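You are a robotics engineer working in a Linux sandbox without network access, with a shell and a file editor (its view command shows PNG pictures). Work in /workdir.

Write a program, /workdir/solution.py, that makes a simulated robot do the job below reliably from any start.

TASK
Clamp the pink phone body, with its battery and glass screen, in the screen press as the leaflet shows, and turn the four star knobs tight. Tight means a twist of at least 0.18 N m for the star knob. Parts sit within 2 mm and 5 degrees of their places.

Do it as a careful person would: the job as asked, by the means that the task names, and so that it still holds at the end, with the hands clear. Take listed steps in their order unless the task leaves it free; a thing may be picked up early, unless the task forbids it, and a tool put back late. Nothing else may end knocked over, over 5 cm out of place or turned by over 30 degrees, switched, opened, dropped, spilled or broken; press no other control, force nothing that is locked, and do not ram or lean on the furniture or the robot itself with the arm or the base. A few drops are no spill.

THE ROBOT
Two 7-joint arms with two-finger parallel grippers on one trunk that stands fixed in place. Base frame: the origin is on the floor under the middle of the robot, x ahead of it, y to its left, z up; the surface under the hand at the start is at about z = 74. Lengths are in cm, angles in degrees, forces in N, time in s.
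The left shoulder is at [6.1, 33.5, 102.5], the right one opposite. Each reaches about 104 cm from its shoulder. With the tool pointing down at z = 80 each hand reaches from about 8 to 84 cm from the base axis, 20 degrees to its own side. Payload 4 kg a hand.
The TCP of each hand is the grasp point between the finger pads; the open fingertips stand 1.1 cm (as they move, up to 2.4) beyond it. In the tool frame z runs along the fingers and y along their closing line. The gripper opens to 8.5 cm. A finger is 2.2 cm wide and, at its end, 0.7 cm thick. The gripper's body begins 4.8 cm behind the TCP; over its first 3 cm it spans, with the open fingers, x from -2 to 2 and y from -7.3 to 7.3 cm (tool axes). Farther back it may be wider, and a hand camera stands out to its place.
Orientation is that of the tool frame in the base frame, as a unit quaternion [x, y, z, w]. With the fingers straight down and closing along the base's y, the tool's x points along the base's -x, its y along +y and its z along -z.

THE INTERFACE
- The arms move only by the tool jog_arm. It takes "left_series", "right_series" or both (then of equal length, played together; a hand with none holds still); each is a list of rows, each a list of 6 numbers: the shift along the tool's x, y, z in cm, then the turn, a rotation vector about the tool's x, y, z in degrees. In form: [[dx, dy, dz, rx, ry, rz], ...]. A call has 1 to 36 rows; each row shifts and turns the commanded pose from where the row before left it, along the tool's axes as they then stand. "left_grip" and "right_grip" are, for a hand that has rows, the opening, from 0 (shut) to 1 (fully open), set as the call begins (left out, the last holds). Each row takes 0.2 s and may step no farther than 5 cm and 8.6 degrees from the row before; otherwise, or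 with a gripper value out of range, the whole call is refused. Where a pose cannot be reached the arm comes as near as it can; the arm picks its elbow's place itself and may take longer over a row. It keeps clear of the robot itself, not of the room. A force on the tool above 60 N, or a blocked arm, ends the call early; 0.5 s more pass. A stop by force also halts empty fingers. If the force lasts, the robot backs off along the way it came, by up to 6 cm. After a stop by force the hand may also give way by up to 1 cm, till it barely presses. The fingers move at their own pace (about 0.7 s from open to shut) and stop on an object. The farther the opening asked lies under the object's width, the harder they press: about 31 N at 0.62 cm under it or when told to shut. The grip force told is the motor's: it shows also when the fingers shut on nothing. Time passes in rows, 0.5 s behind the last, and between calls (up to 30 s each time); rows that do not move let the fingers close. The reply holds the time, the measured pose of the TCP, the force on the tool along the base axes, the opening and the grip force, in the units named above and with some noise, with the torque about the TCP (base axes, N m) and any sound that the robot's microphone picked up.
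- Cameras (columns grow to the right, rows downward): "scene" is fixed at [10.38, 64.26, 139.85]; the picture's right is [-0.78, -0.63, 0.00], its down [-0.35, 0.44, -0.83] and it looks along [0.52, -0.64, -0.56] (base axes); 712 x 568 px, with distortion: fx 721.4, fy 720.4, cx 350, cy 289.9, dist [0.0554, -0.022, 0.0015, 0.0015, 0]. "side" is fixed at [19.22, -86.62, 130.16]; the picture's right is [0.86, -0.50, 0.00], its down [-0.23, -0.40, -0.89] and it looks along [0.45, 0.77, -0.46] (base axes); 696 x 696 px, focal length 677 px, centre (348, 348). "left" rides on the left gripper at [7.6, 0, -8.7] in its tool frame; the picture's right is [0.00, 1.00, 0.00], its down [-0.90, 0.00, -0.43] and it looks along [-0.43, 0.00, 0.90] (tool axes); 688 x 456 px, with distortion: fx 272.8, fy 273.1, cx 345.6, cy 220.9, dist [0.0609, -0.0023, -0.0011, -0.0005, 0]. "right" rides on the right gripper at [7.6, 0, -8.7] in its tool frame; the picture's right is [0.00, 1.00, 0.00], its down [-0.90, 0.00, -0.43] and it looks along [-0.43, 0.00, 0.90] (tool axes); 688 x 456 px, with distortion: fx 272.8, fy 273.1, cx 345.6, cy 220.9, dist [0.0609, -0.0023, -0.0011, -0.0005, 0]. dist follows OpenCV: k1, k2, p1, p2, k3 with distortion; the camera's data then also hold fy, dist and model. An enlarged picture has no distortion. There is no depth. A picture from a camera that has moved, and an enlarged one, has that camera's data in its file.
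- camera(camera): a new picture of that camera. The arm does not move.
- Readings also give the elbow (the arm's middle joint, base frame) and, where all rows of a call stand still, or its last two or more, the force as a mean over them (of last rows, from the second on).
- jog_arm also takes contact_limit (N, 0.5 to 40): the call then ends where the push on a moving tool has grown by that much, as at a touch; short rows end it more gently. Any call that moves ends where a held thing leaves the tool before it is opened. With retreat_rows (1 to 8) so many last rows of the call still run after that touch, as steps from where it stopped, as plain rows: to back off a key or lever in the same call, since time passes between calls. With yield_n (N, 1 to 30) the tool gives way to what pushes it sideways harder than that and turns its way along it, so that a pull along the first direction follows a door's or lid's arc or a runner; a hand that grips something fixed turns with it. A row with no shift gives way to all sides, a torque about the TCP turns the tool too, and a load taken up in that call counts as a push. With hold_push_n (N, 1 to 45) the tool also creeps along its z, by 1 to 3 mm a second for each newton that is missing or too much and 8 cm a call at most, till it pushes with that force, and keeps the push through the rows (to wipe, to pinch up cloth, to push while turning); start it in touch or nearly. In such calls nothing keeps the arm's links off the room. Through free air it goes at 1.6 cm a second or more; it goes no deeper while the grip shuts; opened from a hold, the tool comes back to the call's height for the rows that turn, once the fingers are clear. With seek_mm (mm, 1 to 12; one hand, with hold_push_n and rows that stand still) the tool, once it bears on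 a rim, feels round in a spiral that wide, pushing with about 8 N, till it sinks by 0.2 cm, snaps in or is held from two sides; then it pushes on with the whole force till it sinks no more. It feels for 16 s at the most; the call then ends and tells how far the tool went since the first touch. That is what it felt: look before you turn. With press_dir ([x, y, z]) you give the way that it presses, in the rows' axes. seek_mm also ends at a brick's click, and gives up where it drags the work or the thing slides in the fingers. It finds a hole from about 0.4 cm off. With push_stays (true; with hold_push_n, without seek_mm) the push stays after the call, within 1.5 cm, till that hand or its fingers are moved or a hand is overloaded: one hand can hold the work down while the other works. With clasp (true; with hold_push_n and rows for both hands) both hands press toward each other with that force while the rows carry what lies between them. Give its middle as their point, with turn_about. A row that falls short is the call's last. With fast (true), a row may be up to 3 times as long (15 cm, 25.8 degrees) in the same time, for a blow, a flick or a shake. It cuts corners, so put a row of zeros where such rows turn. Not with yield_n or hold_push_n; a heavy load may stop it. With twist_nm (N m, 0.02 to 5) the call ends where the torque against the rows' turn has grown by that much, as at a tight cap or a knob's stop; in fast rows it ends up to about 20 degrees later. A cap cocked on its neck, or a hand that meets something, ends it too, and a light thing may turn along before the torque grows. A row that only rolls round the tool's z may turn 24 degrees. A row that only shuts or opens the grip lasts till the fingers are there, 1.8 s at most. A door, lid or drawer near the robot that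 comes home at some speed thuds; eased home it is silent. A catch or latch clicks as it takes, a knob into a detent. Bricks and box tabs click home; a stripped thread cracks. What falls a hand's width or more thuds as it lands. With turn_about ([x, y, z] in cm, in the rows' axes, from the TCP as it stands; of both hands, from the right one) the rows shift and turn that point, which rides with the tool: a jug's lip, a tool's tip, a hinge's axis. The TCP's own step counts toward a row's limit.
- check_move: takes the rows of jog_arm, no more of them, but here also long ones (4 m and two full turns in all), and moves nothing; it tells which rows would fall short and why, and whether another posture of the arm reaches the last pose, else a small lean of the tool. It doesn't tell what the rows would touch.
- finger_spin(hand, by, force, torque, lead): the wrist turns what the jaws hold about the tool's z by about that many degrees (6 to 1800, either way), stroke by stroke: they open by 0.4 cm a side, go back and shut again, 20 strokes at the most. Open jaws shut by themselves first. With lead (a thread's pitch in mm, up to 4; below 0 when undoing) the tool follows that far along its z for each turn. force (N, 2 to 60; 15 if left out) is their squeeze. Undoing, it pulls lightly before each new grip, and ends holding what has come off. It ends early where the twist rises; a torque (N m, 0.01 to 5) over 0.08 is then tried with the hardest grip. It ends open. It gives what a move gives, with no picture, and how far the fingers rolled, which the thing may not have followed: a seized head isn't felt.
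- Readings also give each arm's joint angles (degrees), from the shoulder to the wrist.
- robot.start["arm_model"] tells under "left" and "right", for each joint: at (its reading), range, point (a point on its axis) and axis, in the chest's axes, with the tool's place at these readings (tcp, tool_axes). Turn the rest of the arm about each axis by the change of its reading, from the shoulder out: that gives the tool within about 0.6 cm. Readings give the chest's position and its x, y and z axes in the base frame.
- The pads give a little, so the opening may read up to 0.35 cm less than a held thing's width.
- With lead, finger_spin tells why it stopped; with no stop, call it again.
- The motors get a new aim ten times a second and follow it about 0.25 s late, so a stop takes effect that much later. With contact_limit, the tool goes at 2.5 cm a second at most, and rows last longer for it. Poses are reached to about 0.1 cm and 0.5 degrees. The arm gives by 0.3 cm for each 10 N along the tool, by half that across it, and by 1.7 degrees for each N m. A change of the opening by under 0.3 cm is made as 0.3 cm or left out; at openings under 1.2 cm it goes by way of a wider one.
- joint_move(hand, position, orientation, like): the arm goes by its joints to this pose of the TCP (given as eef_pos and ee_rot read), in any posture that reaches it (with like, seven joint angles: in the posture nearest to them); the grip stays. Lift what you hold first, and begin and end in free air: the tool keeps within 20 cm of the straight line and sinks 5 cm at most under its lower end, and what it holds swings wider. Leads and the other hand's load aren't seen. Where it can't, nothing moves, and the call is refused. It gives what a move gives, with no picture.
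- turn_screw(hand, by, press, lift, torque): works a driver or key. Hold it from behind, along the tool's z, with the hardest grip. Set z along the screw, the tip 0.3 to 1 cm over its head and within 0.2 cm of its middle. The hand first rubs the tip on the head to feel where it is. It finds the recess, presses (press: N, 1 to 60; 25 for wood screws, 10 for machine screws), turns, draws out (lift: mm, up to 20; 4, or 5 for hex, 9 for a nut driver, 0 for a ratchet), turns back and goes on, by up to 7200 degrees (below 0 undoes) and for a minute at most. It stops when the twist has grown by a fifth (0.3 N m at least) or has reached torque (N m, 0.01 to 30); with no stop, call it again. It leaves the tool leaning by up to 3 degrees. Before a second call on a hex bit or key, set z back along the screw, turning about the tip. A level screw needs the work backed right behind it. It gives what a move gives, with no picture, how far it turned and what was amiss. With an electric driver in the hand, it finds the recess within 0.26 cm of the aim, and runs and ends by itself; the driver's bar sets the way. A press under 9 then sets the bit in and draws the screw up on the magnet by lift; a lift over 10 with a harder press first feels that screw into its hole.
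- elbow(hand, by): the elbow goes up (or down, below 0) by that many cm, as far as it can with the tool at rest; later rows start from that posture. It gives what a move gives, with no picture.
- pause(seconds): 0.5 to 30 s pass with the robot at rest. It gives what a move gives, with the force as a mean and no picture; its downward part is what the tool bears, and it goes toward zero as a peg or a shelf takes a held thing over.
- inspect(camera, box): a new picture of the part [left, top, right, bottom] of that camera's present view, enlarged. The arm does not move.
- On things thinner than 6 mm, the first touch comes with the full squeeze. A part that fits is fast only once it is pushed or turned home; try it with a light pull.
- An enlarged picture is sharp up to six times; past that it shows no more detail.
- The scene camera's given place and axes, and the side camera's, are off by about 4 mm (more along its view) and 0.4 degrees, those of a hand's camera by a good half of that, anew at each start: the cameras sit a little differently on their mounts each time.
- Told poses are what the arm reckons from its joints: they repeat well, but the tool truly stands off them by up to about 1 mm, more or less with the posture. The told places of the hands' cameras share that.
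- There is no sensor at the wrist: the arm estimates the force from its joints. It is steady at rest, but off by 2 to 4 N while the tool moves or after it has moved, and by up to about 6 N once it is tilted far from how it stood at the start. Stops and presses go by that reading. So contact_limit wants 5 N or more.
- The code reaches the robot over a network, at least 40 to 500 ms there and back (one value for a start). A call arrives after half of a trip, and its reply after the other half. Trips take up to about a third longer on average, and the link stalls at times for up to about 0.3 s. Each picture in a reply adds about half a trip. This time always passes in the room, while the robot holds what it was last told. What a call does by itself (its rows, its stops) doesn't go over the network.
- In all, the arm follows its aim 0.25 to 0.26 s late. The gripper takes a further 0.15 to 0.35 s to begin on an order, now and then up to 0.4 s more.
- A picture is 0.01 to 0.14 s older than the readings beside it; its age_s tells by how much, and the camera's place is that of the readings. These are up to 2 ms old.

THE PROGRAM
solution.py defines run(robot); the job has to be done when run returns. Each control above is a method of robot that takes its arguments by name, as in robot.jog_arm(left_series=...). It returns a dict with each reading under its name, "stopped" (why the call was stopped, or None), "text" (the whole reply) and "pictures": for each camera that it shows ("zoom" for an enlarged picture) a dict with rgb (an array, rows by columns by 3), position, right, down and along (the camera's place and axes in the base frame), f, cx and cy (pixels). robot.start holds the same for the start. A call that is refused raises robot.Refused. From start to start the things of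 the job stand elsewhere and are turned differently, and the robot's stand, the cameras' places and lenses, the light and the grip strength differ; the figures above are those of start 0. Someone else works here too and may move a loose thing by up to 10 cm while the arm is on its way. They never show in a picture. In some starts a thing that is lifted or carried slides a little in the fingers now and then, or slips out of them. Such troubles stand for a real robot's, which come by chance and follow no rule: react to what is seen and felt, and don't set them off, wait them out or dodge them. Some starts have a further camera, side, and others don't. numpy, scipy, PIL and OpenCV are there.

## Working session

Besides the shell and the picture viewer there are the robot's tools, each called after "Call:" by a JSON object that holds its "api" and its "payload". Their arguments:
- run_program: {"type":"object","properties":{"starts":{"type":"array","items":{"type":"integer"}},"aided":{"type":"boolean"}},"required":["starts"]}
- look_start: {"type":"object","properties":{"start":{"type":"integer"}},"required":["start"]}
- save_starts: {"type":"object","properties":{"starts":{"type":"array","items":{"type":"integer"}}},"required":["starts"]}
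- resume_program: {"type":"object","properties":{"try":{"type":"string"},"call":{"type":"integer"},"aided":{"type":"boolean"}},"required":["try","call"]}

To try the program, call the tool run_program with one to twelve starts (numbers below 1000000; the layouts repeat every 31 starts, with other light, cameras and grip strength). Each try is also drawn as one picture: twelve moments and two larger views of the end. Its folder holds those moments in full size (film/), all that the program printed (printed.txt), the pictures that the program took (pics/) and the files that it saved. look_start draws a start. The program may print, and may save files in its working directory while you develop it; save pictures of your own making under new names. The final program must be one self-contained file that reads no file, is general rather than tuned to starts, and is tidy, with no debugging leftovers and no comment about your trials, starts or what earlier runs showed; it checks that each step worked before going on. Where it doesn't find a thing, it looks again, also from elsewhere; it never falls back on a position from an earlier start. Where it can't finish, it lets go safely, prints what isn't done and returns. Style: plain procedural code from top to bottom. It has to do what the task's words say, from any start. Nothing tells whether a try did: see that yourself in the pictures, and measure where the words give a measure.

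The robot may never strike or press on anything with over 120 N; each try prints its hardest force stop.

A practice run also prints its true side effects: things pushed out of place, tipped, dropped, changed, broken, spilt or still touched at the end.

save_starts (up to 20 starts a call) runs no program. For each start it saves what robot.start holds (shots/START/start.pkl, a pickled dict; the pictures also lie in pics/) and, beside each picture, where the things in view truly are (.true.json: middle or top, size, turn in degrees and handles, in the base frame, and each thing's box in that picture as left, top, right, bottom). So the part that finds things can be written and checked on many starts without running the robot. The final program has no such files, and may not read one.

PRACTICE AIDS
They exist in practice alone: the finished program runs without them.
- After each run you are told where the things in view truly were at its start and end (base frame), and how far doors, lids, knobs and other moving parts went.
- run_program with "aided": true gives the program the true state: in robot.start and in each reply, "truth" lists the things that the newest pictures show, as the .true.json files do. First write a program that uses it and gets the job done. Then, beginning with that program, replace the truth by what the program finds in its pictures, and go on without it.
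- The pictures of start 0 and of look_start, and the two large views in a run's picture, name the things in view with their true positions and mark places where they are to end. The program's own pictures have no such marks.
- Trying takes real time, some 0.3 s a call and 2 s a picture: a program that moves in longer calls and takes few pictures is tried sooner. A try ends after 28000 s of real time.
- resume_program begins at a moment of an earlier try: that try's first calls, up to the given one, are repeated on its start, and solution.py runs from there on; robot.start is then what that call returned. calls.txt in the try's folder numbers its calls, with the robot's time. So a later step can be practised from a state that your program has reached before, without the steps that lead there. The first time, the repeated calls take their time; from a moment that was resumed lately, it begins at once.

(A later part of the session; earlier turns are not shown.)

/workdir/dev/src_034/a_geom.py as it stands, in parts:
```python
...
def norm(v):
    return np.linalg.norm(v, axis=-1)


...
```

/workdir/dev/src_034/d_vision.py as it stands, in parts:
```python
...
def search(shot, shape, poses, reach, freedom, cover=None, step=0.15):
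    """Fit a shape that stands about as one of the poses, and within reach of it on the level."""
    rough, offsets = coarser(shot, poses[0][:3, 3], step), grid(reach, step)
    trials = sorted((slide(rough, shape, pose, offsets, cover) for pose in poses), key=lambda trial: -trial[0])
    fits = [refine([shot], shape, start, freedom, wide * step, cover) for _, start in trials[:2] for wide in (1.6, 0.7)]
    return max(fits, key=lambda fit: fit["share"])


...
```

Call:
{"api": "run_program", "payload": {"starts": [98,99,100,101,102,103,104,105,106,107,108,109]}}

```text
start 98: the program ran to its end; ended at 1350 s after 903 calls; force stops 0; side effects: none; picture: runs/036_start98/film.png
truly, at the start (base frame, cm): corner guide middle [41.6, -25.4, 75.2], turned -6.0 degrees; corner guide middle [40.9, 5.9, 75.2], turned 179.0 degrees; corner guide middle [73.5, -18.4, 75.2], turned 69.0 degrees; corner guide middle [49.5, 1.6, 75.2], turned -164.0 degrees; pink phone body middle [42.4, 30.3, 75.3], turned 14.0 degrees; slim battery middle [44.6, 21.5, 75.2], turned 14.0 degrees; glass screen middle [69.4, 40.0, 75.1], turned -2.0 degrees; foam pad middle [69.2, 31.1, 75.3], turned -2.0 degrees; pressure plate middle [64.1, -23.4, 74.5], turned -67.0 degrees; cross bar middle [72.7, 18.7, 74.5], turned -15.0 degrees; cross bar middle [82.8, -19.0, 74.5], turned 155.0 degrees; star knob middle [58.6, -10.0, 75.0], turned 122.0 degrees; star knob middle [43.1, -14.8, 75.0], turned -162.0 degrees; star knob middle [72.9, -2.4, 75.0], turned -99.0 degrees; star knob middle [46.2, -24.4, 75.0], turned -98.0 degrees; purple cell middle [52.4, -36.5, 77.6], turned -90.0 degrees
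truly, at the end (base frame, cm): corner guide middle [63.2, 15.9, 76.6], turned 0.0 degrees; corner guide middle [63.2, 4.0, 76.6], turned -90.0 degrees; corner guide middle [57.8, 16.0, 76.6], turned 90.0 degrees; corner guide middle [57.8, 4.0, 76.7], turned 180.0 degrees; pink phone body middle [60.6, 9.9, 75.9], turned -90.0 degrees; slim battery middle [60.6, 11.1, 76.1], turned -90.0 degrees; glass screen middle [60.4, 9.9, 76.4], turned -90.0 degrees; foam pad middle [60.4, 10.0, 76.9], turned -90.0 degrees; pressure plate middle [60.4, 10.0, 77.7], turned 89.0 degrees; cross bar middle [60.4, 13.6, 78.7], turned -90.0 degrees; cross bar middle [60.6, 6.4, 78.7], turned 90.0 degrees; star knob middle [55.7, 6.4, 80.2], turned -24.0 degrees; star knob middle [65.3, 6.4, 80.2], turned 94.0 degrees; star knob middle [55.7, 13.6, 80.2], turned 87.0 degrees; star knob middle [65.3, 13.6, 80.2], turned 159.0 degrees; purple cell middle [52.4, -44.5, 77.6], turned -90.0 degrees
Done: the phone is clamped and the four star knobs are tight.
[82 106s] RETRY guide [0. 0.]; [726 1181s] ROUND [45. 43. 45. 44.] [0.13 0.11 0.13 0.15]; [814 1264s] ROUND [20. 24. 20. 23.] [0.4  0.45 0.37 0.43]; [902 1346s] ROUND [7. 4. 7. 7.] [0.37 0.47 0.46 0.4 ]; [903 1350s] END cpu 60 real 2252

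start 99: the program ran to its end; ended at 1400 s after 934 calls; force stops 0; side effects: none; picture: runs/036_start99/film.png
truly, at the start (base frame, cm): corner guide middle [49.0, 11.0, 75.2], turned -125.0 degrees; corner guide middle [57.2, -5.5, 75.2], turned 114.0 degrees; corner guide middle [52.2, 1.0, 75.2], turned 57.0 degrees; corner guide middle [46.5, 5.0, 75.2], turned 93.0 degrees; pink phone body middle [48.8, 43.0, 75.3], turned 12.0 degrees; slim battery middle [50.8, 34.2, 75.2], turned 12.0 degrees; glass screen middle [71.2, 41.1, 75.1], turned -4.0 degrees; foam pad middle [70.6, 32.1, 75.3], turned -4.0 degrees; pressure plate middle [52.3, -20.3, 74.5], turned 25.0 degrees; cross bar middle [73.5, 20.9, 74.5], turned 142.0 degrees; cross bar middle [81.7, -15.4, 74.5], turned -156.0 degrees; star knob middle [67.5, -11.4, 75.0], turned -52.0 degrees; star knob middle [65.2, -16.5, 75.0], turned 180.0 degrees; star knob middle [72.1, 8.8, 75.0], turned 175.0 degrees; star knob middle [71.9, -1.7, 75.0], turned -131.0 degrees; parts rest middle [49.8, 38.6, 74.5], turned -78.0 degrees
truly, at the end (base frame, cm): corner guide middle [63.2, 9.0, 76.6], turned -91.0 degrees; corner guide middle [57.9, 9.0, 76.6], turned -180.0 degrees; corner guide middle [57.9, 20.9, 76.6], turned 90.0 degrees; corner guide middle [63.2, 20.9, 76.6], turned 0.0 degrees; pink phone body middle [60.6, 14.9, 75.9], turned -90.0 degrees; slim battery middle [60.7, 16.1, 76.1], turned -90.0 degrees; glass screen middle [60.6, 14.9, 76.4], turned -90.0 degrees; foam pad middle [60.5, 14.9, 76.9], turned -90.0 degrees; pressure plate middle [60.6, 14.9, 77.7], turned -90.0 degrees; cross bar middle [60.6, 18.5, 78.7], turned 90.0 degrees; cross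 bar middle [60.5, 11.3, 78.7], turned 89.0 degrees; star knob middle [65.4, 18.6, 80.2], turned 175.0 degrees; star knob middle [55.8, 11.3, 80.2], turned 53.0 degrees; star knob middle [65.4, 11.4, 80.2], turned 51.0 degrees; star knob middle [55.8, 18.5, 80.2], turned 105.0 degrees; purple cell middle [52.4, -43.5, 77.6], turned -90.0 degrees
Done: the phone is clamped and the four star knobs are tight.
[457 625s] SLIPPED knob [66.57  0.35 86.05]; [459 628s] UNSEATED knob; [483 680s] ASIDE knob [48.47  8.94 74.11] 10 0.0; [756 1228s] ROUND [38. 40. 38. 42.] [0.16 0.17 0.2  0.14]; [844 1313s] ROUND [17. 14. 20. 19.] [0.33 0.31 0.38 0.34]; [933 1397s] ROUND [3. 2. 2. 1.] [0.34 0.31 0.29 0.27]; [934 1400s] END cpu 73 real 2276

start 100: the program ran to its end; ended at 1597 s after 915 calls; force stops 0; side effects: none; picture: runs/036_start100/film.png
truly, at the start (base frame, cm): corner guide middle [49.4, 6.7, 75.2], turned 17.0 degrees; corner guide middle [79.7, -23.4, 75.2], turned -118.0 degrees; corner guide middle [41.0, -2.6, 75.2], turned 8.0 degrees; corner guide middle [36.4, -10.3, 75.2], turned -135.0 degrees; pink phone body middle [49.8, 36.0, 75.3], turned 29.0 degrees; slim battery middle [54.3, 28.1, 75.2], turned 29.0 degrees; glass screen middle [69.3, 35.7, 75.1], turned 3.0 degrees; foam pad middle [69.9, 26.7, 75.3], turned 3.0 degrees; pressure plate middle [58.9, -7.5, 74.5], turned 162.0 degrees; cross bar middle [69.5, -15.6, 74.5], turned 85.0 degrees; cross bar middle [72.8, 4.5, 74.5], turned -2.0 degrees; star knob middle [43.4, 8.6, 75.0], turned 154.0 degrees; star knob middle [73.2, -9.2, 75.0], turned -84.0 degrees; star knob middle [61.9, -24.0, 75.0], turned -78.0 degrees; star knob middle [53.0, -19.1, 75.0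], turned -125.0 degrees; purple cell middle [52.4, -36.5, 77.6], turned -90.0 degrees
truly, at the end (base frame, cm): corner guide middle [63.2, 15.9, 76.6], turned 0.0 degrees; corner guide middle [57.8, 4.0, 76.6], turned 180.0 degrees; corner guide middle [57.8, 16.0, 76.6], turned 90.0 degrees; corner guide middle [63.2, 4.0, 76.6], turned -90.0 degrees; pink phone body middle [60.4, 9.9, 75.9], turned -90.0 degrees; slim battery middle [60.5, 11.0, 76.1], turned -90.0 degrees; glass screen middle [60.6, 9.9, 76.4], turned -90.0 degrees; foam pad middle [60.5, 10.0, 76.9], turned -90.0 degrees; pressure plate middle [60.5, 10.0, 77.7], turned 90.0 degrees; cross bar middle [60.6, 6.4, 78.7], turned 90.0 degrees; cross bar middle [60.5, 13.6, 78.7], turned 90.0 degrees; star knob middle [55.7, 13.6, 80.2], turned -10.0 degrees; star knob middle [65.3, 13.6, 80.2], turned 159.0 degrees; star knob middle [55.7, 6.4, 80.2], turned 165.0 degrees; star knob middle [65.3, 6.4, 80.2], turned 101.0 degrees; purple cell middle [52.4, -44.5, 77.6], turned -90.0 degrees
Done: the phone is clamped and the four star knobs are tight.
[109 177s] RETRY guide [0. 0.]; [730 1368s] ROUND [45. 44. 37. 41.] [0.09 0.2  0.11 0.1 ]; [822 1481s] ROUND [22. 15. 23. 19.] [0.35 0.36 0.42 0.39]; [914 1593s] ROUND [1. 4. 3. 2.] [0.3  0.44 0.31 0.37]; [915 1596s] END cpu 58 real 2574

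start 101: the program ran to its end; ended at 1474 s after 1002 calls; force stops 0; side effects: none; picture: runs/036_start101/film.png
truly, at the start (base frame, cm): corner guide middle [48.6, -2.2, 75.2], turned 162.0 degrees; corner guide middle [53.2, -40.6, 75.2], turned -118.0 degrees; corner guide middle [81.0, -36.5, 75.2], turned -17.0 degrees; corner guide middle [73.3, -44.7, 75.2], turned 115.0 degrees; pink phone body middle [49.0, 25.2, 75.3], turned 8.0 degrees; slim battery middle [50.2, 16.3, 75.2], turned 8.0 degrees; glass screen middle [68.5, 25.8, 75.1], turned -25.0 degrees; foam pad middle [64.7, 17.6, 75.3], turned -25.0 degrees; pressure plate middle [54.5, -29.4, 74.5], turned 124.0 degrees; cross bar middle [70.5, 0.2, 74.5], turned 2.0 degrees; cross bar middle [68.8, -23.7, 74.5], turned -103.0 degrees; star knob middle [74.3, -13.4, 75.0], turned 20.0 degrees; star knob middle [38.5, -18.8, 75.0], turned 5.0 degrees; star knob middle [44.3, -9.3, 75.0], turned -135.0 degrees; star knob middle [65.2, -29.7, 75.0], turned -132.0 degrees; parts rest middle [49.6, 20.8, 74.5], turned -82.0 degrees
truly, at the end (base frame, cm): corner guide middle [57.8, -11.0, 76.6], turned -180.0 degrees; corner guide middle [63.2, -11.0, 76.6], turned -90.0 degrees; corner guide middle [57.8, 0.9, 76.6], turned 90.0 degrees; corner guide middle [63.2, 0.9, 76.6], turned 0.0 degrees; pink phone body middle [60.4, -5.0, 75.9], turned -90.0 degrees; slim battery middle [60.5, -3.9, 76.1], turned -90.0 degrees; glass screen middle [60.5, -5.1, 76.4], turned -90.0 degrees; foam pad middle [60.5, -5.0, 76.9], turned -90.0 degrees; pressure plate middle [60.6, -5.0, 77.7], turned -90.0 degrees; cross bar middle [60.5, -1.4, 78.7], turned 90.0 degrees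; cross bar middle [60.6, -8.6, 78.7], turned -90.0 degrees; star knob middle [65.3, -8.6, 80.2], turned 180.0 degrees; star knob middle [55.7, -1.4, 80.2], turned -117.0 degrees; star knob middle [65.3, -1.4, 80.2], turned 15.0 degrees; star knob middle [55.7, -8.6, 80.2], turned 63.0 degrees; purple cell middle [52.4, -51.5, 77.6], turned -90.0 degrees
Done: the phone is clamped and the four star knobs are tight.
[709 1154s] ROUND [45. 45. 45. 46.] [ 0.1   0.03 -0.    0.11]; [801 1254s] ROUND [45. 45. 45. 45.] [0.   0.   0.   0.04]; [909 1367s] ROUND [54.  0.  0.  0.] [0.17 0.23 0.26 0.18]; [1001 1470s] ROUND [-0.  0.  1.  0.] [0.32 0.27 0.28 0.22]; [1002 1474s] END cpu 61 real 2614

start 102: the program ran to its end; ended at 1433 s after 1029 calls; force stops 0; side effects: none; picture: runs/036_start102/film.png
truly, at the start (base frame, cm): corner guide middle [48.1, 19.2, 75.2], turned -133.0 degrees; corner guide middle [56.9, -4.0, 75.2], turned 83.0 degrees; corner guide middle [44.4, -5.2, 75.2], turned -137.0 degrees; corner guide middle [72.8, 5.1, 75.2], turned 152.0 degrees; pink phone body middle [49.8, 40.6, 75.3], turned 17.0 degrees; slim battery middle [52.4, 31.9, 75.2], turned 17.0 degrees; glass screen middle [69.9, 37.5, 75.1], turned -21.0 degrees; foam pad middle [66.7, 29.1, 75.3], turned -21.0 degrees; pressure plate middle [54.0, -16.0, 74.5], turned 18.0 degrees; cross bar middle [42.0, 4.8, 74.5], turned 45.0 degrees; cross bar middle [66.8, -8.2, 74.5], turned 86.0 degrees; star knob middle [57.5, -25.7, 75.0], turned 117.0 degrees; star knob middle [66.2, -29.6, 75.0], turned 170.0 degrees; star knob middle [67.7, -21.5, 75.0], turned -105.0 degrees; star knob middle [75.4, -21.1, 75.0], turned -89.0 degrees; parts rest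 middle [51.1, 36.3, 74.5], turned -73.0 degrees
truly, at the end (base frame, cm): corner guide middle [57.8, 4.0, 76.6], turned 180.0 degrees; corner guide middle [57.9, 16.0, 76.6], turned 89.0 degrees; corner guide middle [63.2, 4.0, 76.6], turned -90.0 degrees; corner guide middle [63.2, 15.9, 76.6], turned 0.0 degrees; pink phone body middle [60.5, 9.9, 75.9], turned -90.0 degrees; slim battery middle [60.5, 11.1, 76.1], turned -90.0 degrees; glass screen middle [60.5, 10.0, 76.4], turned -90.0 degrees; foam pad middle [60.5, 10.0, 76.9], turned -90.0 degrees; pressure plate middle [60.6, 10.0, 77.7], turned 90.0 degrees; cross bar middle [60.6, 13.6, 78.7], turned 90.0 degrees; cross bar middle [60.5, 6.4, 78.7], turned 89.0 degrees; star knob middle [65.3, 6.4, 80.2], turned -19.0 degrees; star knob middle [65.3, 13.6, 80.2], turned 109.0 degrees; star knob middle [55.7, 13.6, 80.2], turned 153.0 degrees; star knob middle [55.7, 6.4, 80.2], turned 148.0 degrees; purple cell middle [52.4, -44.5, 77.6], turned -90.0 degrees
Done: the phone is clamped and the four star knobs are tight.
[731 1154s] ROUND [41. 42. 42. 41.] [0.07 0.2  0.14 0.13]; [819 1236s] ROUND [18. 14. 17. 16.] [0.34 0.31 0.34 0.33]; [939 1345s] ROUND [ 2. 20.  2. 20.] [0.3  0.27 0.29 0.27]; [1028 1430s] ROUND [1. 2. 2. 1.] [0.28 0.42 0.25 0.26]; [1029 1433s] END cpu 61 real 2453

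start 103: the program ran to its end; ended at 1695 s after 1043 calls; force stops 0; side effects: none; picture: runs/036_start103/film.png
truly, at the start (base frame, cm): corner guide middle [82.4, 10.4, 75.2], turned -92.0 degrees; corner guide middle [82.7, -7.4, 75.2], turned -152.0 degrees; corner guide middle [83.8, -39.2, 75.2], turned 110.0 degrees; corner guide middle [49.7, -32.3, 75.2], turned -164.0 degrees; pink phone body middle [51.7, 13.8, 75.3], turned 20.0 degrees; slim battery middle [54.8, 5.3, 75.2], turned 20.0 degrees; glass screen middle [72.8, 21.8, 75.1], turned -8.0 degrees; foam pad middle [71.5, 12.9, 75.3], turned -8.0 degrees; pressure plate middle [56.5, -13.4, 74.5], turned 111.0 degrees; cross bar middle [76.4, -19.5, 74.5], turned 89.0 degrees; cross bar middle [63.7, -30.5, 74.5], turned -84.0 degrees; star knob middle [66.8, -35.5, 75.0], turned -116.0 degrees; star knob middle [49.0, -26.3, 75.0], turned -116.0 degrees; star knob middle [75.1, -31.0, 75.0], turned 105.0 degrees; star knob middle [74.6, -38.4, 75.0], turned 99.0 degrees; parts rest middle [53.3, 9.5, 74.5], turned -70.0 degrees
truly, at the end (base frame, cm): corner guide middle [67.8, 1.0, 76.6], turned 90.0 degrees; corner guide middle [73.1, -11.0, 76.6], turned -90.0 degrees; corner guide middle [73.1, 0.9, 76.6], turned 0.0 degrees; corner guide middle [67.7, -11.0, 76.6], turned -179.0 degrees; pink phone body middle [70.4, -4.9, 75.9], turned -90.0 degrees; slim battery middle [70.4, -3.7, 76.1], turned -90.0 degrees; glass screen middle [70.4, -5.0, 76.4], turned -90.0 degrees; foam pad middle [70.4, -5.0, 76.9], turned -90.0 degrees; pressure plate middle [70.5, -5.1, 77.7], turned 90.0 degrees; cross bar middle [70.4, -1.4, 78.7], turned 90.0 degrees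; cross bar middle [70.4, -8.6, 78.7], turned -91.0 degrees; star knob middle [75.2, -8.6, 80.2], turned 0.0 degrees; star knob middle [75.2, -1.4, 80.2], turned 5.0 degrees; star knob middle [65.6, -1.4, 80.2], turned -27.0 degrees; star knob middle [65.6, -8.6, 80.2], turned -33.0 degrees; yellow lead middle [50.8, 44.0, 74.2]
Done: the phone is clamped and the four star knobs are tight.
[80 108s] RETRY guide [0. 0.]; [158 221s] RETRY guide [0. 0.]; [210 290s] RETRY guide [0. 0.]; [502 704s] AGAIN knob; [866 1492s] ROUND [44. 42. 44. 40.] [0.13 0.16 0.13 0.16]; [954 1591s] ROUND [22. 18. 32. 21.] [0.39 0.44 0.46 0.34]; [1042 1691s] ROUND [2. 3. 2. 3.] [0.32 0.35 0.43 0.34]; [1043 1695s] END cpu 71 real 2805

start 104: the program ran to its end; ended at 1572 s after 1003 calls; force stops 0; side effects: none; picture: runs/036_start104/film.png
truly, at the start (base frame, cm): corner guide middle [49.1, 11.0, 75.2], turned -141.0 degrees; corner guide middle [77.2, -4.7, 75.2], turned -116.0 degrees; corner guide middle [76.3, -15.5, 75.2], turned -71.0 degrees; corner guide middle [53.3, -0.1, 75.2], turned 12.0 degrees; pink phone body middle [55.5, 36.0, 75.3], turned 10.0 degrees; slim battery middle [57.0, 27.1, 75.2], turned 10.0 degrees; glass screen middle [71.5, 30.7, 75.1], turned 21.0 degrees; foam pad middle [74.7, 22.3, 75.3], turned 21.0 degrees; pressure plate middle [40.9, -23.5, 74.5], turned 14.0 degrees; cross bar middle [55.0, 9.5, 74.5], turned 176.0 degrees; cross bar middle [62.6, -19.7, 74.5], turned -52.0 degrees; star knob middle [76.8, 6.0, 75.0], turned -109.0 degrees; star knob middle [40.1, 0.7, 75.0], turned -5.0 degrees; star knob middle [45.4, -7.1, 75.0], turned -59.0 degrees; star knob middle [75.6, -20.3, 75.0], turned 79.0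 degrees; press base middle [65.5, 5.0, 76.9], turned -90.0 degrees
truly, at the end (base frame, cm): corner guide middle [62.8, -1.0, 76.6], turned -180.0 degrees; corner guide middle [68.2, 10.9, 76.6], turned 0.0 degrees; corner guide middle [68.2, -1.0, 76.6], turned -90.0 degrees; corner guide middle [62.8, 10.9, 76.6], turned 89.0 degrees; pink phone body middle [65.6, 4.9, 75.9], turned -90.0 degrees; slim battery middle [65.6, 6.0, 76.1], turned -90.0 degrees; glass screen middle [65.5, 4.9, 76.4], turned -90.0 degrees; foam pad middle [65.5, 5.0, 76.9], turned -90.0 degrees; pressure plate middle [65.5, 4.9, 77.7], turned -90.0 degrees; cross bar middle [65.5, 8.5, 78.7], turned -90.0 degrees; cross bar middle [65.5, 1.3, 78.7], turned -90.0 degrees; star knob middle [70.3, 1.4, 80.2], turned 27.0 degrees; star knob middle [70.3, 8.6, 80.2], turned -136.0 degrees; star knob middle [60.7, 1.4, 80.2], turned 155.0 degrees; star knob middle [60.7, 8.6, 80.2], turned -20.0 degrees; purple cell middle [57.4, -45.5, 77.6], turned -90.0 degrees
Done: the phone is clamped and the four star knobs are tight.
[80 105s] RETRY guide [0. 0.]; [106 142s] MISSED guide; [107 144s] AGAIN guide; [301 428s] SLIPPED glass [70.63 26.86 82.93]; [303 431s] UNSEATED glass; [818 1381s] ROUND [43. 42. 45. 38.] [0.22 0.12 0.11 0.17]; [910 1474s] ROUND [18. 21. 43. 23.] [0.38 0.34 0.35 0.36]; [1002 1568s] ROUND [3. 3. 3. 4.] [0.45 0.44 0.46 0.33]; [1003 1572s] END cpu 82 real 2641

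start 105: the program ran to its end; ended at 1529 s after 1009 calls; force stops 0; side effects: none; picture: runs/036_start105/film.png
truly, at the start (base frame, cm): corner guide middle [49.4, -9.0, 75.2], turned -25.0 degrees; corner guide middle [73.9, -21.9, 75.2], turned 71.0 degrees; corner guide middle [47.1, 1.6, 75.2], turned -9.0 degrees; corner guide middle [71.9, 8.8, 75.2], turned -1.0 degrees; pink phone body middle [39.5, 20.4, 75.3], turned 35.0 degrees; slim battery middle [44.6, 13.0, 75.2], turned 35.0 degrees; glass screen middle [71.9, 29.2, 75.1], turned -14.0 degrees; foam pad middle [69.8, 20.4, 75.3], turned -14.0 degrees; pressure plate middle [59.6, -28.8, 74.5], turned -173.0 degrees; cross bar middle [84.4, -29.7, 74.5], turned 31.0 degrees; cross bar middle [64.4, -21.3, 74.5], turned -99.0 degrees; star knob middle [74.8, -1.8, 75.0], turned 29.0 degrees; star knob middle [37.2, -19.5, 75.0], turned 22.0 degrees; star knob middle [47.6, -29.7, 75.0], turned 57.0 degrees; star knob middle [70.9, -9.7, 75.0], turned 53.0 degrees; parts rest middle [42.1, 16.7, 74.5], turned -55.0 degrees
truly, at the end (base frame, cm): corner guide middle [63.1, -6.0, 76.6], turned -90.0 degrees; corner guide middle [57.8, 6.0, 76.6], turned 90.0 degrees; corner guide middle [57.8, -5.9, 76.6], turned 180.0 degrees; corner guide middle [63.2, 6.0, 76.6], turned 0.0 degrees; pink phone body middle [60.6, -0.1, 75.9], turned -90.0 degrees; slim battery middle [60.6, 1.1, 76.1], turned -91.0 degrees; glass screen middle [60.5, 0.0, 76.4], turned -90.0 degrees; foam pad middle [60.5, -0.1, 76.9], turned -91.0 degrees; pressure plate middle [60.5, 0.0, 77.7], turned -90.0 degrees; cross bar middle [60.5, 3.6, 78.7], turned -90.0 degrees; cross bar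 middle [60.4, -3.6, 78.7], turned -91.0 degrees; star knob middle [55.7, 3.7, 80.2], turned -86.0 degrees; star knob middle [55.6, -3.5, 80.2], turned -89.0 degrees; star knob middle [65.2, -3.6, 80.2], turned -88.0 degrees; star knob middle [65.3, 3.6, 80.2], turned -83.0 degrees; purple cell middle [52.4, -46.5, 77.6], turned -90.0 degrees
Done: the phone is clamped and the four star knobs are tight.
[732 1242s] ROUND [44. 44. 39. 44.] [0.27 0.2  0.1  0.14]; [824 1336s] ROUND [15. 12. 21. 17.] [0.46 0.34 0.32 0.32]; [916 1430s] ROUND [3. 2. 2. 2.] [0.4  0.33 0.3  0.2 ]; [1008 1525s] ROUND [1. 1. 2. 1.] [0.34 0.3  0.24 0.33]; [1009 1529s] END cpu 65 real 2638

start 106: the program ran to its end; ended at 1592 s after 896 calls; force stops 0; side effects: none; picture: runs/036_start106/film.png
truly, at the start (base frame, cm): corner guide middle [73.4, 10.1, 75.2], turned 12.0 degrees; corner guide middle [46.6, 3.9, 75.2], turned -134.0 degrees; corner guide middle [56.2, -13.0, 75.2], turned 71.0 degrees; corner guide middle [46.7, -22.8, 75.2], turned -124.0 degrees; pink phone body middle [47.0, 23.6, 75.3], turned 6.0 degrees; slim battery middle [47.9, 14.7, 75.2], turned 6.0 degrees; glass screen middle [71.5, 30.2, 75.1], turned 0.0 degrees; foam pad middle [71.5, 21.2, 75.3], turned 0.0 degrees; pressure plate middle [64.4, -30.2, 74.5], turned 85.0 degrees; cross bar middle [67.9, -13.8, 74.5], turned -83.0 degrees; cross bar middle [75.6, -28.2, 74.5], turned 81.0 degrees; star knob middle [37.2, -16.5, 75.0], turned 159.0 degrees; star knob middle [89.6, -26.2, 75.0], turned -162.0 degrees; star knob middle [58.8, -20.2, 75.0], turned 28.0 degrees; star knob middle [71.2, -4.7, 75.0], turned 26.0 degrees; parts rest middle [47.4, 19.1, 74.5], turned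 -84.0 degrees
truly, at the end (base frame, cm): corner guide middle [63.2, 6.0, 76.6], turned 0.0 degrees; corner guide middle [57.8, -6.0, 76.6], turned 180.0 degrees; corner guide middle [57.8, 6.0, 76.6], turned 90.0 degrees; corner guide middle [63.2, -6.0, 76.6], turned -90.0 degrees; pink phone body middle [60.6, 0.0, 75.9], turned -90.0 degrees; slim battery middle [60.6, 1.2, 76.1], turned -90.0 degrees; glass screen middle [60.5, 0.0, 76.4], turned -90.0 degrees; foam pad middle [60.5, 0.0, 76.9], turned -90.0 degrees; pressure plate middle [60.5, 0.1, 77.7], turned 90.0 degrees; cross bar middle [60.5, -3.6, 78.7], turned -90.0 degrees; cross bar middle [60.4, 3.6, 78.7], turned 90.0 degrees; star knob middle [65.3, 3.6, 80.2], turned 29.0 degrees; star knob middle [55.7, 3.6, 80.2], turned 153.0 degrees; star knob middle [55.7, -3.6, 80.2], turned -93.0 degrees; star knob middle [65.3, -3.6, 80.2], turned -98.0 degrees; purple cell middle [52.4, -46.5, 77.6], turned -90.0 degrees
Done: the phone is clamped and the four star knobs are tight.
[719 1369s] ROUND [40. 40. 40. 38.] [0.11 0.16 0.18 0.12]; [807 1479s] ROUND [25. 22. 23. 25.] [0.43 0.41 0.42 0.36]; [895 1587s] ROUND [ 9. 10. 11. 10.] [0.4  0.37 0.42 0.43]; [896 1592s] END cpu 64 real 2530

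start 107: the program ran to its end; ended at 1819 s after 1040 calls; force stops 0; side effects: none; picture: runs/036_start107/film.png
truly, at the start (base frame, cm): corner guide middle [48.1, -27.9, 75.2], turned -50.0 degrees; corner guide middle [73.0, -15.7, 75.2], turned -89.0 degrees; corner guide middle [72.6, 18.7, 75.2], turned -75.0 degrees; corner guide middle [83.2, -20.6, 75.2], turned -167.0 degrees; pink phone body middle [43.7, 34.6, 75.3], turned 34.0 degrees; slim battery middle [48.7, 27.1, 75.2], turned 34.0 degrees; glass screen middle [69.1, 41.8, 75.1], turned 1.0 degrees; foam pad middle [69.3, 32.8, 75.3], turned 1.0 degrees; pressure plate middle [50.3, -17.1, 74.5], turned -87.0 degrees; cross bar middle [71.4, -25.9, 74.5], turned -113.0 degrees; cross bar middle [59.2, -3.4, 74.5], turned -83.0 degrees; star knob middle [63.6, -8.7, 75.0], turned 156.0 degrees; star knob middle [35.0, -3.6, 75.0], turned -16.0 degrees; star knob middle [72.4, -3.9, 75.0], turned -50.0 degrees; star knob middle [72.5, 13.0, 75.0], turned 163.0 degrees; press base middle [60.5, 10.0, 76.9], turned -90.0 degrees
truly, at the end (base frame, cm): corner guide middle [57.9, 4.0, 76.6], turned -180.0 degrees; corner guide middle [63.2, 16.0, 76.6], turned 0.0 degrees; corner guide middle [63.2, 4.0, 76.6], turned -90.0 degrees; corner guide middle [57.9, 15.9, 76.6], turned 90.0 degrees; pink phone body middle [60.6, 9.9, 75.9], turned -90.0 degrees; slim battery middle [60.6, 11.1, 76.1], turned -90.0 degrees; glass screen middle [60.5, 9.9, 76.4], turned -90.0 degrees; foam pad middle [60.5, 10.0, 76.9], turned -90.0 degrees; pressure plate middle [60.6, 10.0, 77.7], turned -90.0 degrees; cross bar middle [60.6, 13.6, 78.7], turned -90.0 degrees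; cross bar middle [60.5, 6.4, 78.7], turned -90.0 degrees; star knob middle [55.7, 6.4, 80.2], turned 39.0 degrees; star knob middle [65.3, 13.6, 80.2], turned -133.0 degrees; star knob middle [55.7, 13.6, 80.2], turned 150.0 degrees; star knob middle [65.3, 6.4, 80.2], turned -19.0 degrees; purple cell middle [52.4, -44.5, 77.6], turned -90.0 degrees
Done: the phone is clamped and the four star knobs are tight.
[71 121s] AGAIN guide; [148 257s] SLIPPED guide [48.37 15.89 78.95]; [173 310s] ASIDE guide [48.47  8.04 73.99] 0 0.3; [321 556s] SLIPPED glass [64.65 25.21 83.02]; [323 560s] UNSEATED glass; [345 602s] ASIDE glass [44.49 12.06 74.47] 9 0.0; [385 664s] SLIPPED foam [69.3  32.83 79.12]; [387 667s] UNSEATED foam; [855 1596s] ROUND [39. 43. 37. 44.] [0.19 0.2  0.19 0.23]; [947 1706s] ROUND [23. 20. 24. 27.] [0.39 0.4  0.42 0.51]; [1039 1815s] ROUND [3. 5. 3. 2.] [0.36 0.34 0.41 0.37]; [1040 1819s] END cpu 112 real 2786

start 108: the program ran to its end; ended at 1494 s after 906 calls; force stops 0; side effects: none; picture: runs/036_start108/film.png
truly, at the start (base frame, cm): corner guide middle [41.3, 11.4, 75.2], turned -45.0 degrees; corner guide middle [52.7, -4.2, 75.2], turned -160.0 degrees; corner guide middle [72.6, -21.6, 75.2], turned 127.0 degrees; corner guide middle [70.4, 9.0, 75.2], turned -177.0 degrees; pink phone body middle [47.5, 37.6, 75.3], turned -9.0 degrees; slim battery middle [46.1, 28.7, 75.2], turned -9.0 degrees; glass screen middle [69.7, 38.6, 75.1], turned -21.0 degrees; foam pad middle [66.5, 30.2, 75.3], turned -21.0 degrees; pressure plate middle [54.3, -26.4, 74.5], turned -165.0 degrees; cross bar middle [64.4, -6.0, 74.5], turned -56.0 degrees; cross bar middle [83.5, -22.9, 74.5], turned 147.0 degrees;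 star knob middle [45.4, -8.9, 75.0], turned -126.0 degrees; star knob middle [59.1, -14.7, 75.0], turned 120.0 degrees; star knob middle [65.1, -13.8, 75.0], turned 104.0 degrees; star knob middle [73.0, -14.5, 75.0], turned 141.0 degrees; purple cell middle [52.4, -36.5, 77.6], turned -90.0 degrees
truly, at the end (base frame, cm): corner guide middle [63.2, 15.9, 76.6], turned 0.0 degrees; corner guide middle [57.8, 4.0, 76.6], turned -180.0 degrees; corner guide middle [57.8, 15.9, 76.6], turned 89.0 degrees; corner guide middle [63.2, 4.0, 76.6], turned -90.0 degrees; pink phone body middle [60.6, 9.9, 75.9], turned -90.0 degrees; slim battery middle [60.6, 11.0, 76.1], turned -90.0 degrees; glass screen middle [60.5, 9.9, 76.4], turned -90.0 degrees; foam pad middle [60.5, 10.0, 76.9], turned -90.0 degrees; pressure plate middle [60.5, 10.0, 77.7], turned -90.0 degrees; cross bar middle [60.5, 6.4, 78.7], turned -90.0 degrees; cross bar middle [60.4, 13.6, 78.7], turned 90.0 degrees; star knob middle [65.3, 6.4, 80.2], turned 101.0 degrees; star knob middle [55.7, 13.6, 80.2], turned -12.0 degrees; star knob middle [55.7, 6.4, 80.2], turned -17.0 degrees; star knob middle [65.3, 13.6, 80.2], turned -21.0 degrees; purple cell middle [52.4, -44.5, 77.6], turned -90.0 degrees
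Done: the phone is clamped and the four star knobs are tight.
[8 18s] POSTURE left [-18.4, 13.2, 0.2, 103.3, 0.1, 63.2, 110.4]; [721 1285s] ROUND [44. 42. 37. 40.] [0.13 0.15 0.15 0.12]; [813 1388s] ROUND [23. 16. 23. 20.] [0.28 0.33 0.33 0.33]; [905 1491s] ROUND [2. 5. 3. 3.] [0.26 0.32 0.35 0.37]; [906 1494s] END cpu 58 real 2453

start 109: the program ran to its end; ended at 1531 s after 948 calls; force stops 0; side effects: none; picture: runs/036_start109/film.png
truly, at the start (base frame, cm): corner guide middle [48.4, 6.1, 75.2], turned 29.0 degrees; corner guide middle [84.1, -35.9, 75.2], turned -172.0 degrees; corner guide middle [56.1, -17.7, 75.2], turned -81.0 degrees; corner guide middle [80.3, 2.3, 75.2], turned 63.0 degrees; pink phone body middle [59.2, 20.6, 75.3], turned -4.0 degrees; slim battery middle [58.5, 11.6, 75.2], turned -4.0 degrees; glass screen middle [75.4, 24.9, 75.1], turned 2.0 degrees; foam pad middle [75.7, 15.9, 75.3], turned 2.0 degrees; pressure plate middle [60.6, -27.7, 74.5], turned -146.0 degrees; cross bar middle [41.6, -9.5, 74.5], turned 89.0 degrees; cross bar middle [45.6, -25.2, 74.5], turned 34.0 degrees; star knob middle [77.4, -24.1, 75.0], turned 2.0 degrees; star knob middle [76.1, -19.0, 75.0], turned 84.0 degrees; star knob middle [79.4, -10.4, 75.0], turned -145.0 degrees; star knob middle [69.5, -42.3, 75.0], turned 57.0 degrees; parts rest middle [58.8, 16.1, 74.5], turned -94.0 degrees
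truly, at the end (base frame, cm): corner guide middle [62.9, 1.0, 76.6], turned 89.0 degrees; corner guide middle [62.8, -10.9, 76.6], turned 180.0 degrees; corner guide middle [68.2, -11.0, 76.6], turned -90.0 degrees; corner guide middle [68.2, 1.0, 76.6], turned 0.0 degrees; pink phone body middle [65.6, -5.0, 75.9], turned -90.0 degrees; slim battery middle [65.6, -3.9, 76.1], turned -90.0 degrees; glass screen middle [65.5, -5.0, 76.4], turned -90.0 degrees; foam pad middle [65.4, -5.1, 76.9], turned -90.0 degrees; pressure plate middle [65.5, -4.9, 77.7], turned -90.0 degrees; cross bar middle [65.5, -8.6, 78.7], turned 90.0 degrees; cross bar middle [65.6, -1.4, 78.7], turned 90.0 degrees; star knob middle [60.7, -1.4, 80.2], turned -143.0 degrees; star knob middle [70.3, -8.6, 80.2], turned -90.0 degrees; star knob middle [70.3, -1.4, 80.2], turned 22.0 degrees; star knob middle [60.7, -8.6, 80.2], turned -29.0 degrees; yellow lead middle [45.8, 44.0, 74.2]
Done: the phone is clamped and the four star knobs are tight.
[65 93s] AGAIN guide; [770 1337s] ROUND [45. 37. 38. 38.] [0.11 0.13 0.23 0.05]; [859 1433s] ROUND [40. 21. 22. 22.] [0.42 0.32 0.39 0.38]; [947 1527s] ROUND [2. 3. 2. 3.] [0.4  0.29 0.33 0.28]; [948 1531s] END cpu 69 real 2575
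```

```bash
cd /workdir; for r in runs/03[56]*; do echo "$(basename $r | sed s/start//) $(awk '/PLAN body/{f=1} f{print} /PLAN glass/{exit}' $r/log.txt | grep -E 'PLACED|  press|pushed|entered' | sed 's/^\[[^]]*\] *//; s/\[/ /; s/\].*//; s/PLACED /P/' | awk '{printf "%s %d,%d ",substr($1,1,4),$2*100,$3*100}')"; done
```

```text
035_71 pres 0,-5 ente 4,-3 push 600,4 pres 2,-5 Pbod 1,-2 pres 3,-8 ente 0,5 pres 4,-4 Pbat 3,2 pres 11,4 Pbat 1,5 
035_83 pres 0,-4 ente -1,3 push 600,0 pres 0,-5 Pbod 1,5 pres 2,1 pres -1,-9 Pbat -1,-3 pres 5,3 Pbat 1,2 
035_84 pres -2,1 ente -1,-1 push 600,4 pres -1,2 Pbod 5,2 pres 6,1 ente 2,5 pres 7,7 Pbat 5,-4 pres 7,10 Pbat 2,2 
035_85 pres 0,-2 ente 5,4 push 600,0 pres 2,-1 Pbod 5,-4 pres 4,-9 ente 0,3 pres 5,-6 Pbat 1,0 pres 7,3 Pbat -2,5 
035_86 pres 1,-2 ente 1,-2 push 600,5 pres -1,0 Pbod 4,-2 pres 5,-1 ente 6,8 pres 5,2 Pbat 5,5 pres 7,8 Pbat 2,4 
035_87 pres 0,-1 ente 2,2 push 600,-2 pres -1,-2 Pbod -5,3 pres -3,-2 ente 9,-1 pres -10,9 Pbat 1,-7 pres -11,5 Pbat 4,5 
035_88 pres -1,-8 ente -6,-1 push 600,3 pres 1,-5 Pbod 1,2 pres 0,-7 ente -2,3 pres 2,-4 Pbat -6,4 pres 1,0 Pbat 0,6 
035_93 pres 5,-1 ente 2,0 push 600,2 pres 5,-2 Pbod 5,3 pres 9,2 ente 0,2 pres 9,1 Pbat 2,1 pres 9,6 Pbat 3,5 
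035_94 pres 0,0 ente 3,4 push 600,7 pres 5,0 Pbod 5,9 pres 8,6 ente 3,9 pres 9,7 Pbat 2,6 pres 7,6 Pbat 3,5 
035_95 pres -3,0 ente 1,7 push 600,-1 pres -4,1 Pbod -5,9 pres -9,9 ente 1,-1 pres -12,7 Pbat 0,1 pres -14,6 Pbat 1,5 
035_96 pres -1,-2 ente -3,-1 push 600,1 pres -3,0 Pbod 3,8 pres 0,7 ente -2,-3 pres -1,9 Pbat -3,6 pres 6,9 Pbat 3,5 
035_97 pres -1,-5 ente 2,1 push 600,4 pres 0,-3 Pbod 1,4 pres 1,-2 ente -1,4 pres 2,0 Pbat -3,5 pres 1,10 Pbat 2,3 
036_100 pres 1,-1 ente 0,1 push 600,4 pres 2,-1 Pbod 4,1 pres 11,2 ente 4,-1 pres 11,3 Pbat 5,1 pres 9,-9 Pbat 2,6 
036_101 pres -2,4 ente 3,4 push 600,4 pres 3,4 Pbod 3,6 pres 2,10 ente -2,1 pres 4,7 Pbat -1,4 pres -3,-5 Pbat 2,4 
036_102 pres 0,-4 ente 0,-5 push 600,3 pres 1,-1 Pbod 0,5 pres 2,3 ente -3,4 pres -1,6 Pbat 2,3 pres 2,-2 Pbat 3,3 
036_103 pres 2,1 ente -4,6 push 600,-6 pres 0,0 Pbod -8,2 pres -4,-1 ente -4,6 pres -7,3 Pbat 0,0 pres -11,-2 Pbat -6,6 
036_104 pres -2,-3 ente -1,4 push 600,-3 pres 1,-5 Pbod 2,5 pres 3,-4 ente 0,-2 pres 5,-1 Pbat 4,-1 pres 7,5 Pbat 2,5 
036_105 pres 5,-1 ente 4,0 push 600,-7 pres 5,-4 Pbod -2,1 pres 0,-3 ente 4,12 pres 1,0 Pbat 4,6 pres 10,10 Pbat 3,3 
036_106 pres 2,-2 ente -2,2 push 600,9 pres 2,-2 Pbod -9,5 pres -4,2 ente 2,6 pres -6,6 Pbat 3,2 pres -3,6 Pbat 2,7 
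036_107 pres 0,3 ente 2,0 push 600,0 pres 1,2 Pbod 1,8 pres 4,8 ente 1,2 pres 2,8 Pbat 5,3 pres 1,11 Pbat 3,5 
036_108 pres -2,0 ente 4,-1 push 600,3 pres 0,-1 Pbod 4,3 pres 4,3 ente 6,9 pres 6,5 Pbat 4,6 pres 5,10 Pbat 3,6 
036_109 pres 1,-2 ente 2,2 push 600,5 pres 0,-2 Pbod 6,-1 pres 3,-3 ente 3,1 pres 4,1 Pbat 0,3 pres 4,12 Pbat 5,0 
036_98 pres 1,1 ente 1,1 push 600,1 pres 1,-3 Pbod 4,3 pres 2,4 ente 6,2 pres 5,3 Pbat 3,5 pres 7,9 Pbat 2,6 
036_99 pres -4,1 ente -2,0 push 600,2 pres -2,0 Pbod 0,-2 pres -2,-4 ente 0,3 pres -4,-2 Pbat -1,-1 pres -1,6 Pbat 2,5 
```

View /workdir/runs/036_start108/film.png

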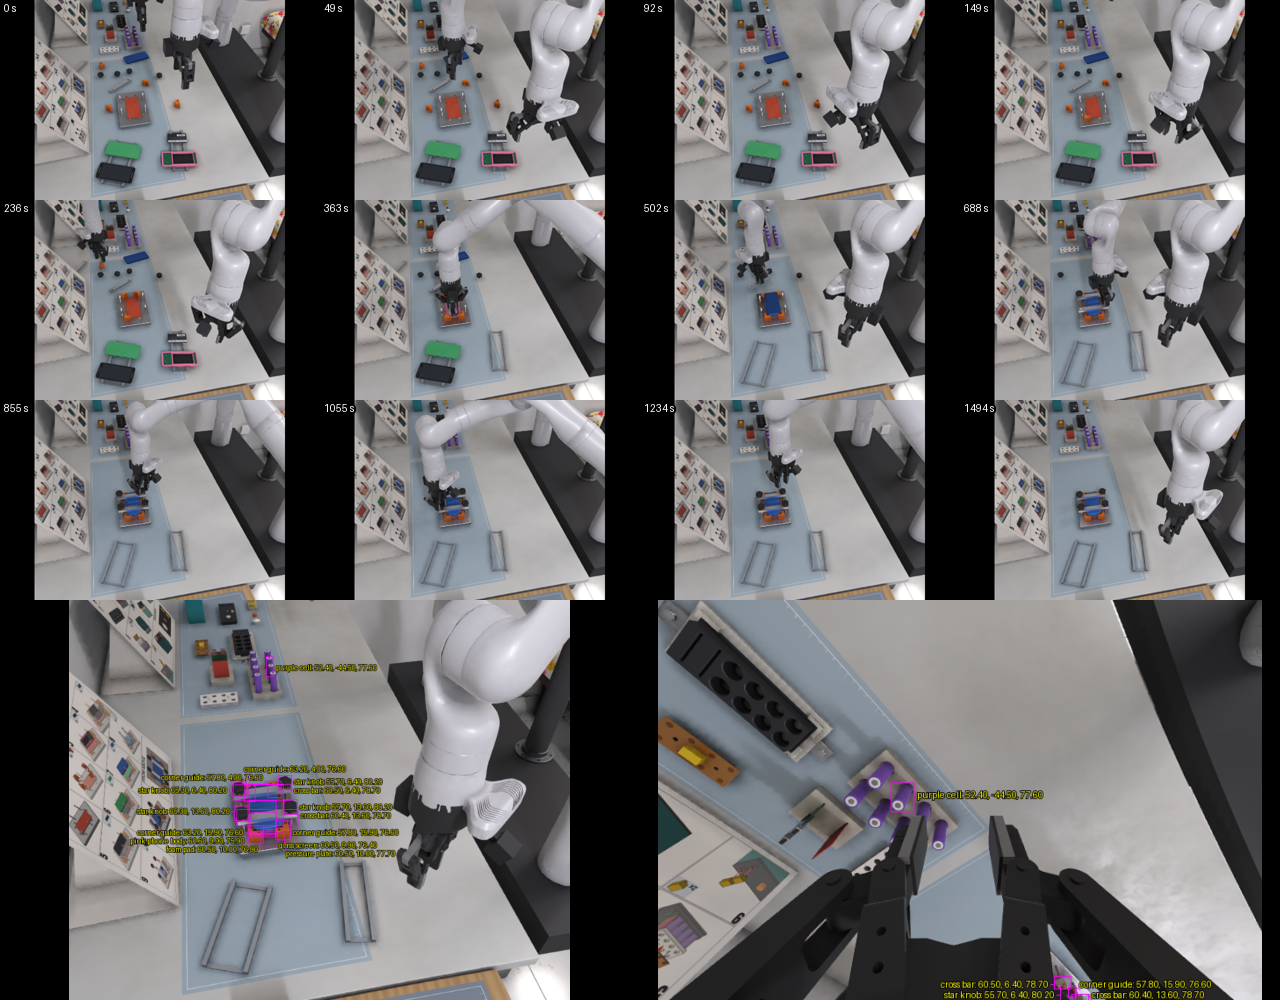

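```bash
cd /workdir; cat > dev/st4.py <<'EOF'
import sys,re,pickle,numpy as np
np.set_printoptions(precision=2,suppress=True,linewidth=200)
rows=[];names=[]
vec=lambda l:np.array(re.search(r'\] .*?\[(.*?)\]',l).group(1).split(),float)
for r in sys.argv[1:]:
    j=pickle.load(open(r+'/job.pkl','rb'));L=open(r+'/log.txt').read().split('\n');seat=dict(j['placed']);o={};pr={};pu={}
    for l in L:
        if '  press [' in l: p=vec(l)
        if 'pushed' in l or 'entered' in l: q=vec(l)
        m=re.search(r'PLACED (\w+)',l)
        if m: k=m.group(1);o[k]=seat[k][:2,:2]@vec(l)[:2];pr[k]=p[:2];pu[k]=seat[k][:2,:2]@q[:2]
    o['body2']=pr['battery']-pr['body']
    rows.append([o[k] for k in('body','body2','glass','foam','plate')]+[pu[k] for k in('body','glass','foam','plate')]);names.append(r)
A=np.array(rows)
print('mean',A.mean(0).ravel());print('std ',A.std(0).ravel())
for a,b in((1,2),(2,3),(3,4),(1,4)):
    d=np.linalg.norm(A[:,a]-A[:,b],axis=1);print(a,b,np.median(d).round(2),np.sort(d)[-8:],names[d.argmax()])
for a in range(5):
    d=np.linalg.norm(A[:,a],axis=1);print(a,np.median(d).round(2),np.sort(d)[-8:],names[d.argmax()])
print(np.corrcoef(A[:,:,0].T));print(np.corrcoef(A[:,:,1].T))
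EOF
python dev/st4.py runs/03[3456]*
```

```text
mean [ 0.01  0.02  0.01  0.06  0.01  0.04  0.02  0.01  0.02  0.03  0.02  0.05  0.01  0.04 -0.    0.   -0.01  0.03]
std  [0.05 0.06 0.07 0.05 0.03 0.04 0.06 0.04 0.04 0.03 0.04 0.03 0.04 0.03 0.03 0.03 0.03 0.04]
1 2 0.06 [0.13 0.13 0.16 0.16 0.16 0.17 0.19 0.36] runs/034_start71
2 3 0.07 [0.12 0.12 0.13 0.13 0.13 0.14 0.14 0.16] runs/035_start88
3 4 0.06 [0.1  0.12 0.12 0.12 0.14 0.16 0.16 0.21] runs/036_start103
1 4 0.09 [0.14 0.15 0.15 0.15 0.15 0.18 0.23 0.38] runs/034_start71
0 0.05 [0.09 0.09 0.1  0.1  0.1  0.1  0.11 0.35] runs/034_start71
1 0.1 [0.13 0.13 0.13 0.13 0.15 0.15 0.15 0.34] runs/034_start71
2 0.07 [0.09 0.09 0.09 0.09 0.1  0.1  0.1  0.12] runs/033_start64
3 0.06 [0.09 0.09 0.09 0.09 0.1  0.1  0.14 0.14] runs/035_start97
4 0.05 [0.09 0.09 0.1  0.1  0.11 0.11 0.12 0.12] runs/036_start103
[[ 1.    0.17  0.36  0.07 -0.08  0.1  -0.24 -0.    0.04]
 [ 0.17  1.    0.25  0.34 -0.15  0.34  0.51 -0.01  0.02]
 [ 0.36  0.25  1.    0.01 -0.2   0.18  0.34  0.06 -0.08]
 [ 0.07  0.34  0.01  1.    0.12  0.23  0.13  0.17 -0.01]
 [-0.08 -0.15 -0.2   0.12  1.   -0.04 -0.32 -0.06  0.11]
 [ 0.1   0.34  0.18  0.23 -0.04  1.    0.31  0.04 -0.15]
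 [-0.24  0.51  0.34  0.13 -0.32  0.31  1.    0.1  -0.1 ]
 [-0.   -0.01  0.06  0.17 -0.06  0.04  0.1   1.    0.11]
 [ 0.04  0.02 -0.08 -0.01  0.11 -0.15 -0.1   0.11  1.  ]]
[[ 1.   -0.2   0.02 -0.05  0.05  0.08  0.05  0.07 -0.01]
 [-0.2   1.    0.14  0.24  0.04  0.21  0.12  0.02 -0.01]
 [ 0.02  0.14  1.    0.3   0.28 -0.1   0.32 -0.03  0.14]
 [-0.05  0.24  0.3   1.    0.1  -0.31 -0.24  0.36  0.15]
 [ 0.05  0.04  0.28  0.1   1.    0.16  0.17  0.    0.43]
 [ 0.08  0.21 -0.1  -0.31  0.16  1.    0.24 -0.32  0.17]
 [ 0.05  0.12  0.32 -0.24  0.17  0.24  1.   -0.25  0.03]
 [ 0.07  0.02 -0.03  0.36  0.   -0.32 -0.25  1.    0.01]
 [-0.01 -0.01  0.14  0.15  0.43  0.17  0.03  0.01  1.  ]]
```

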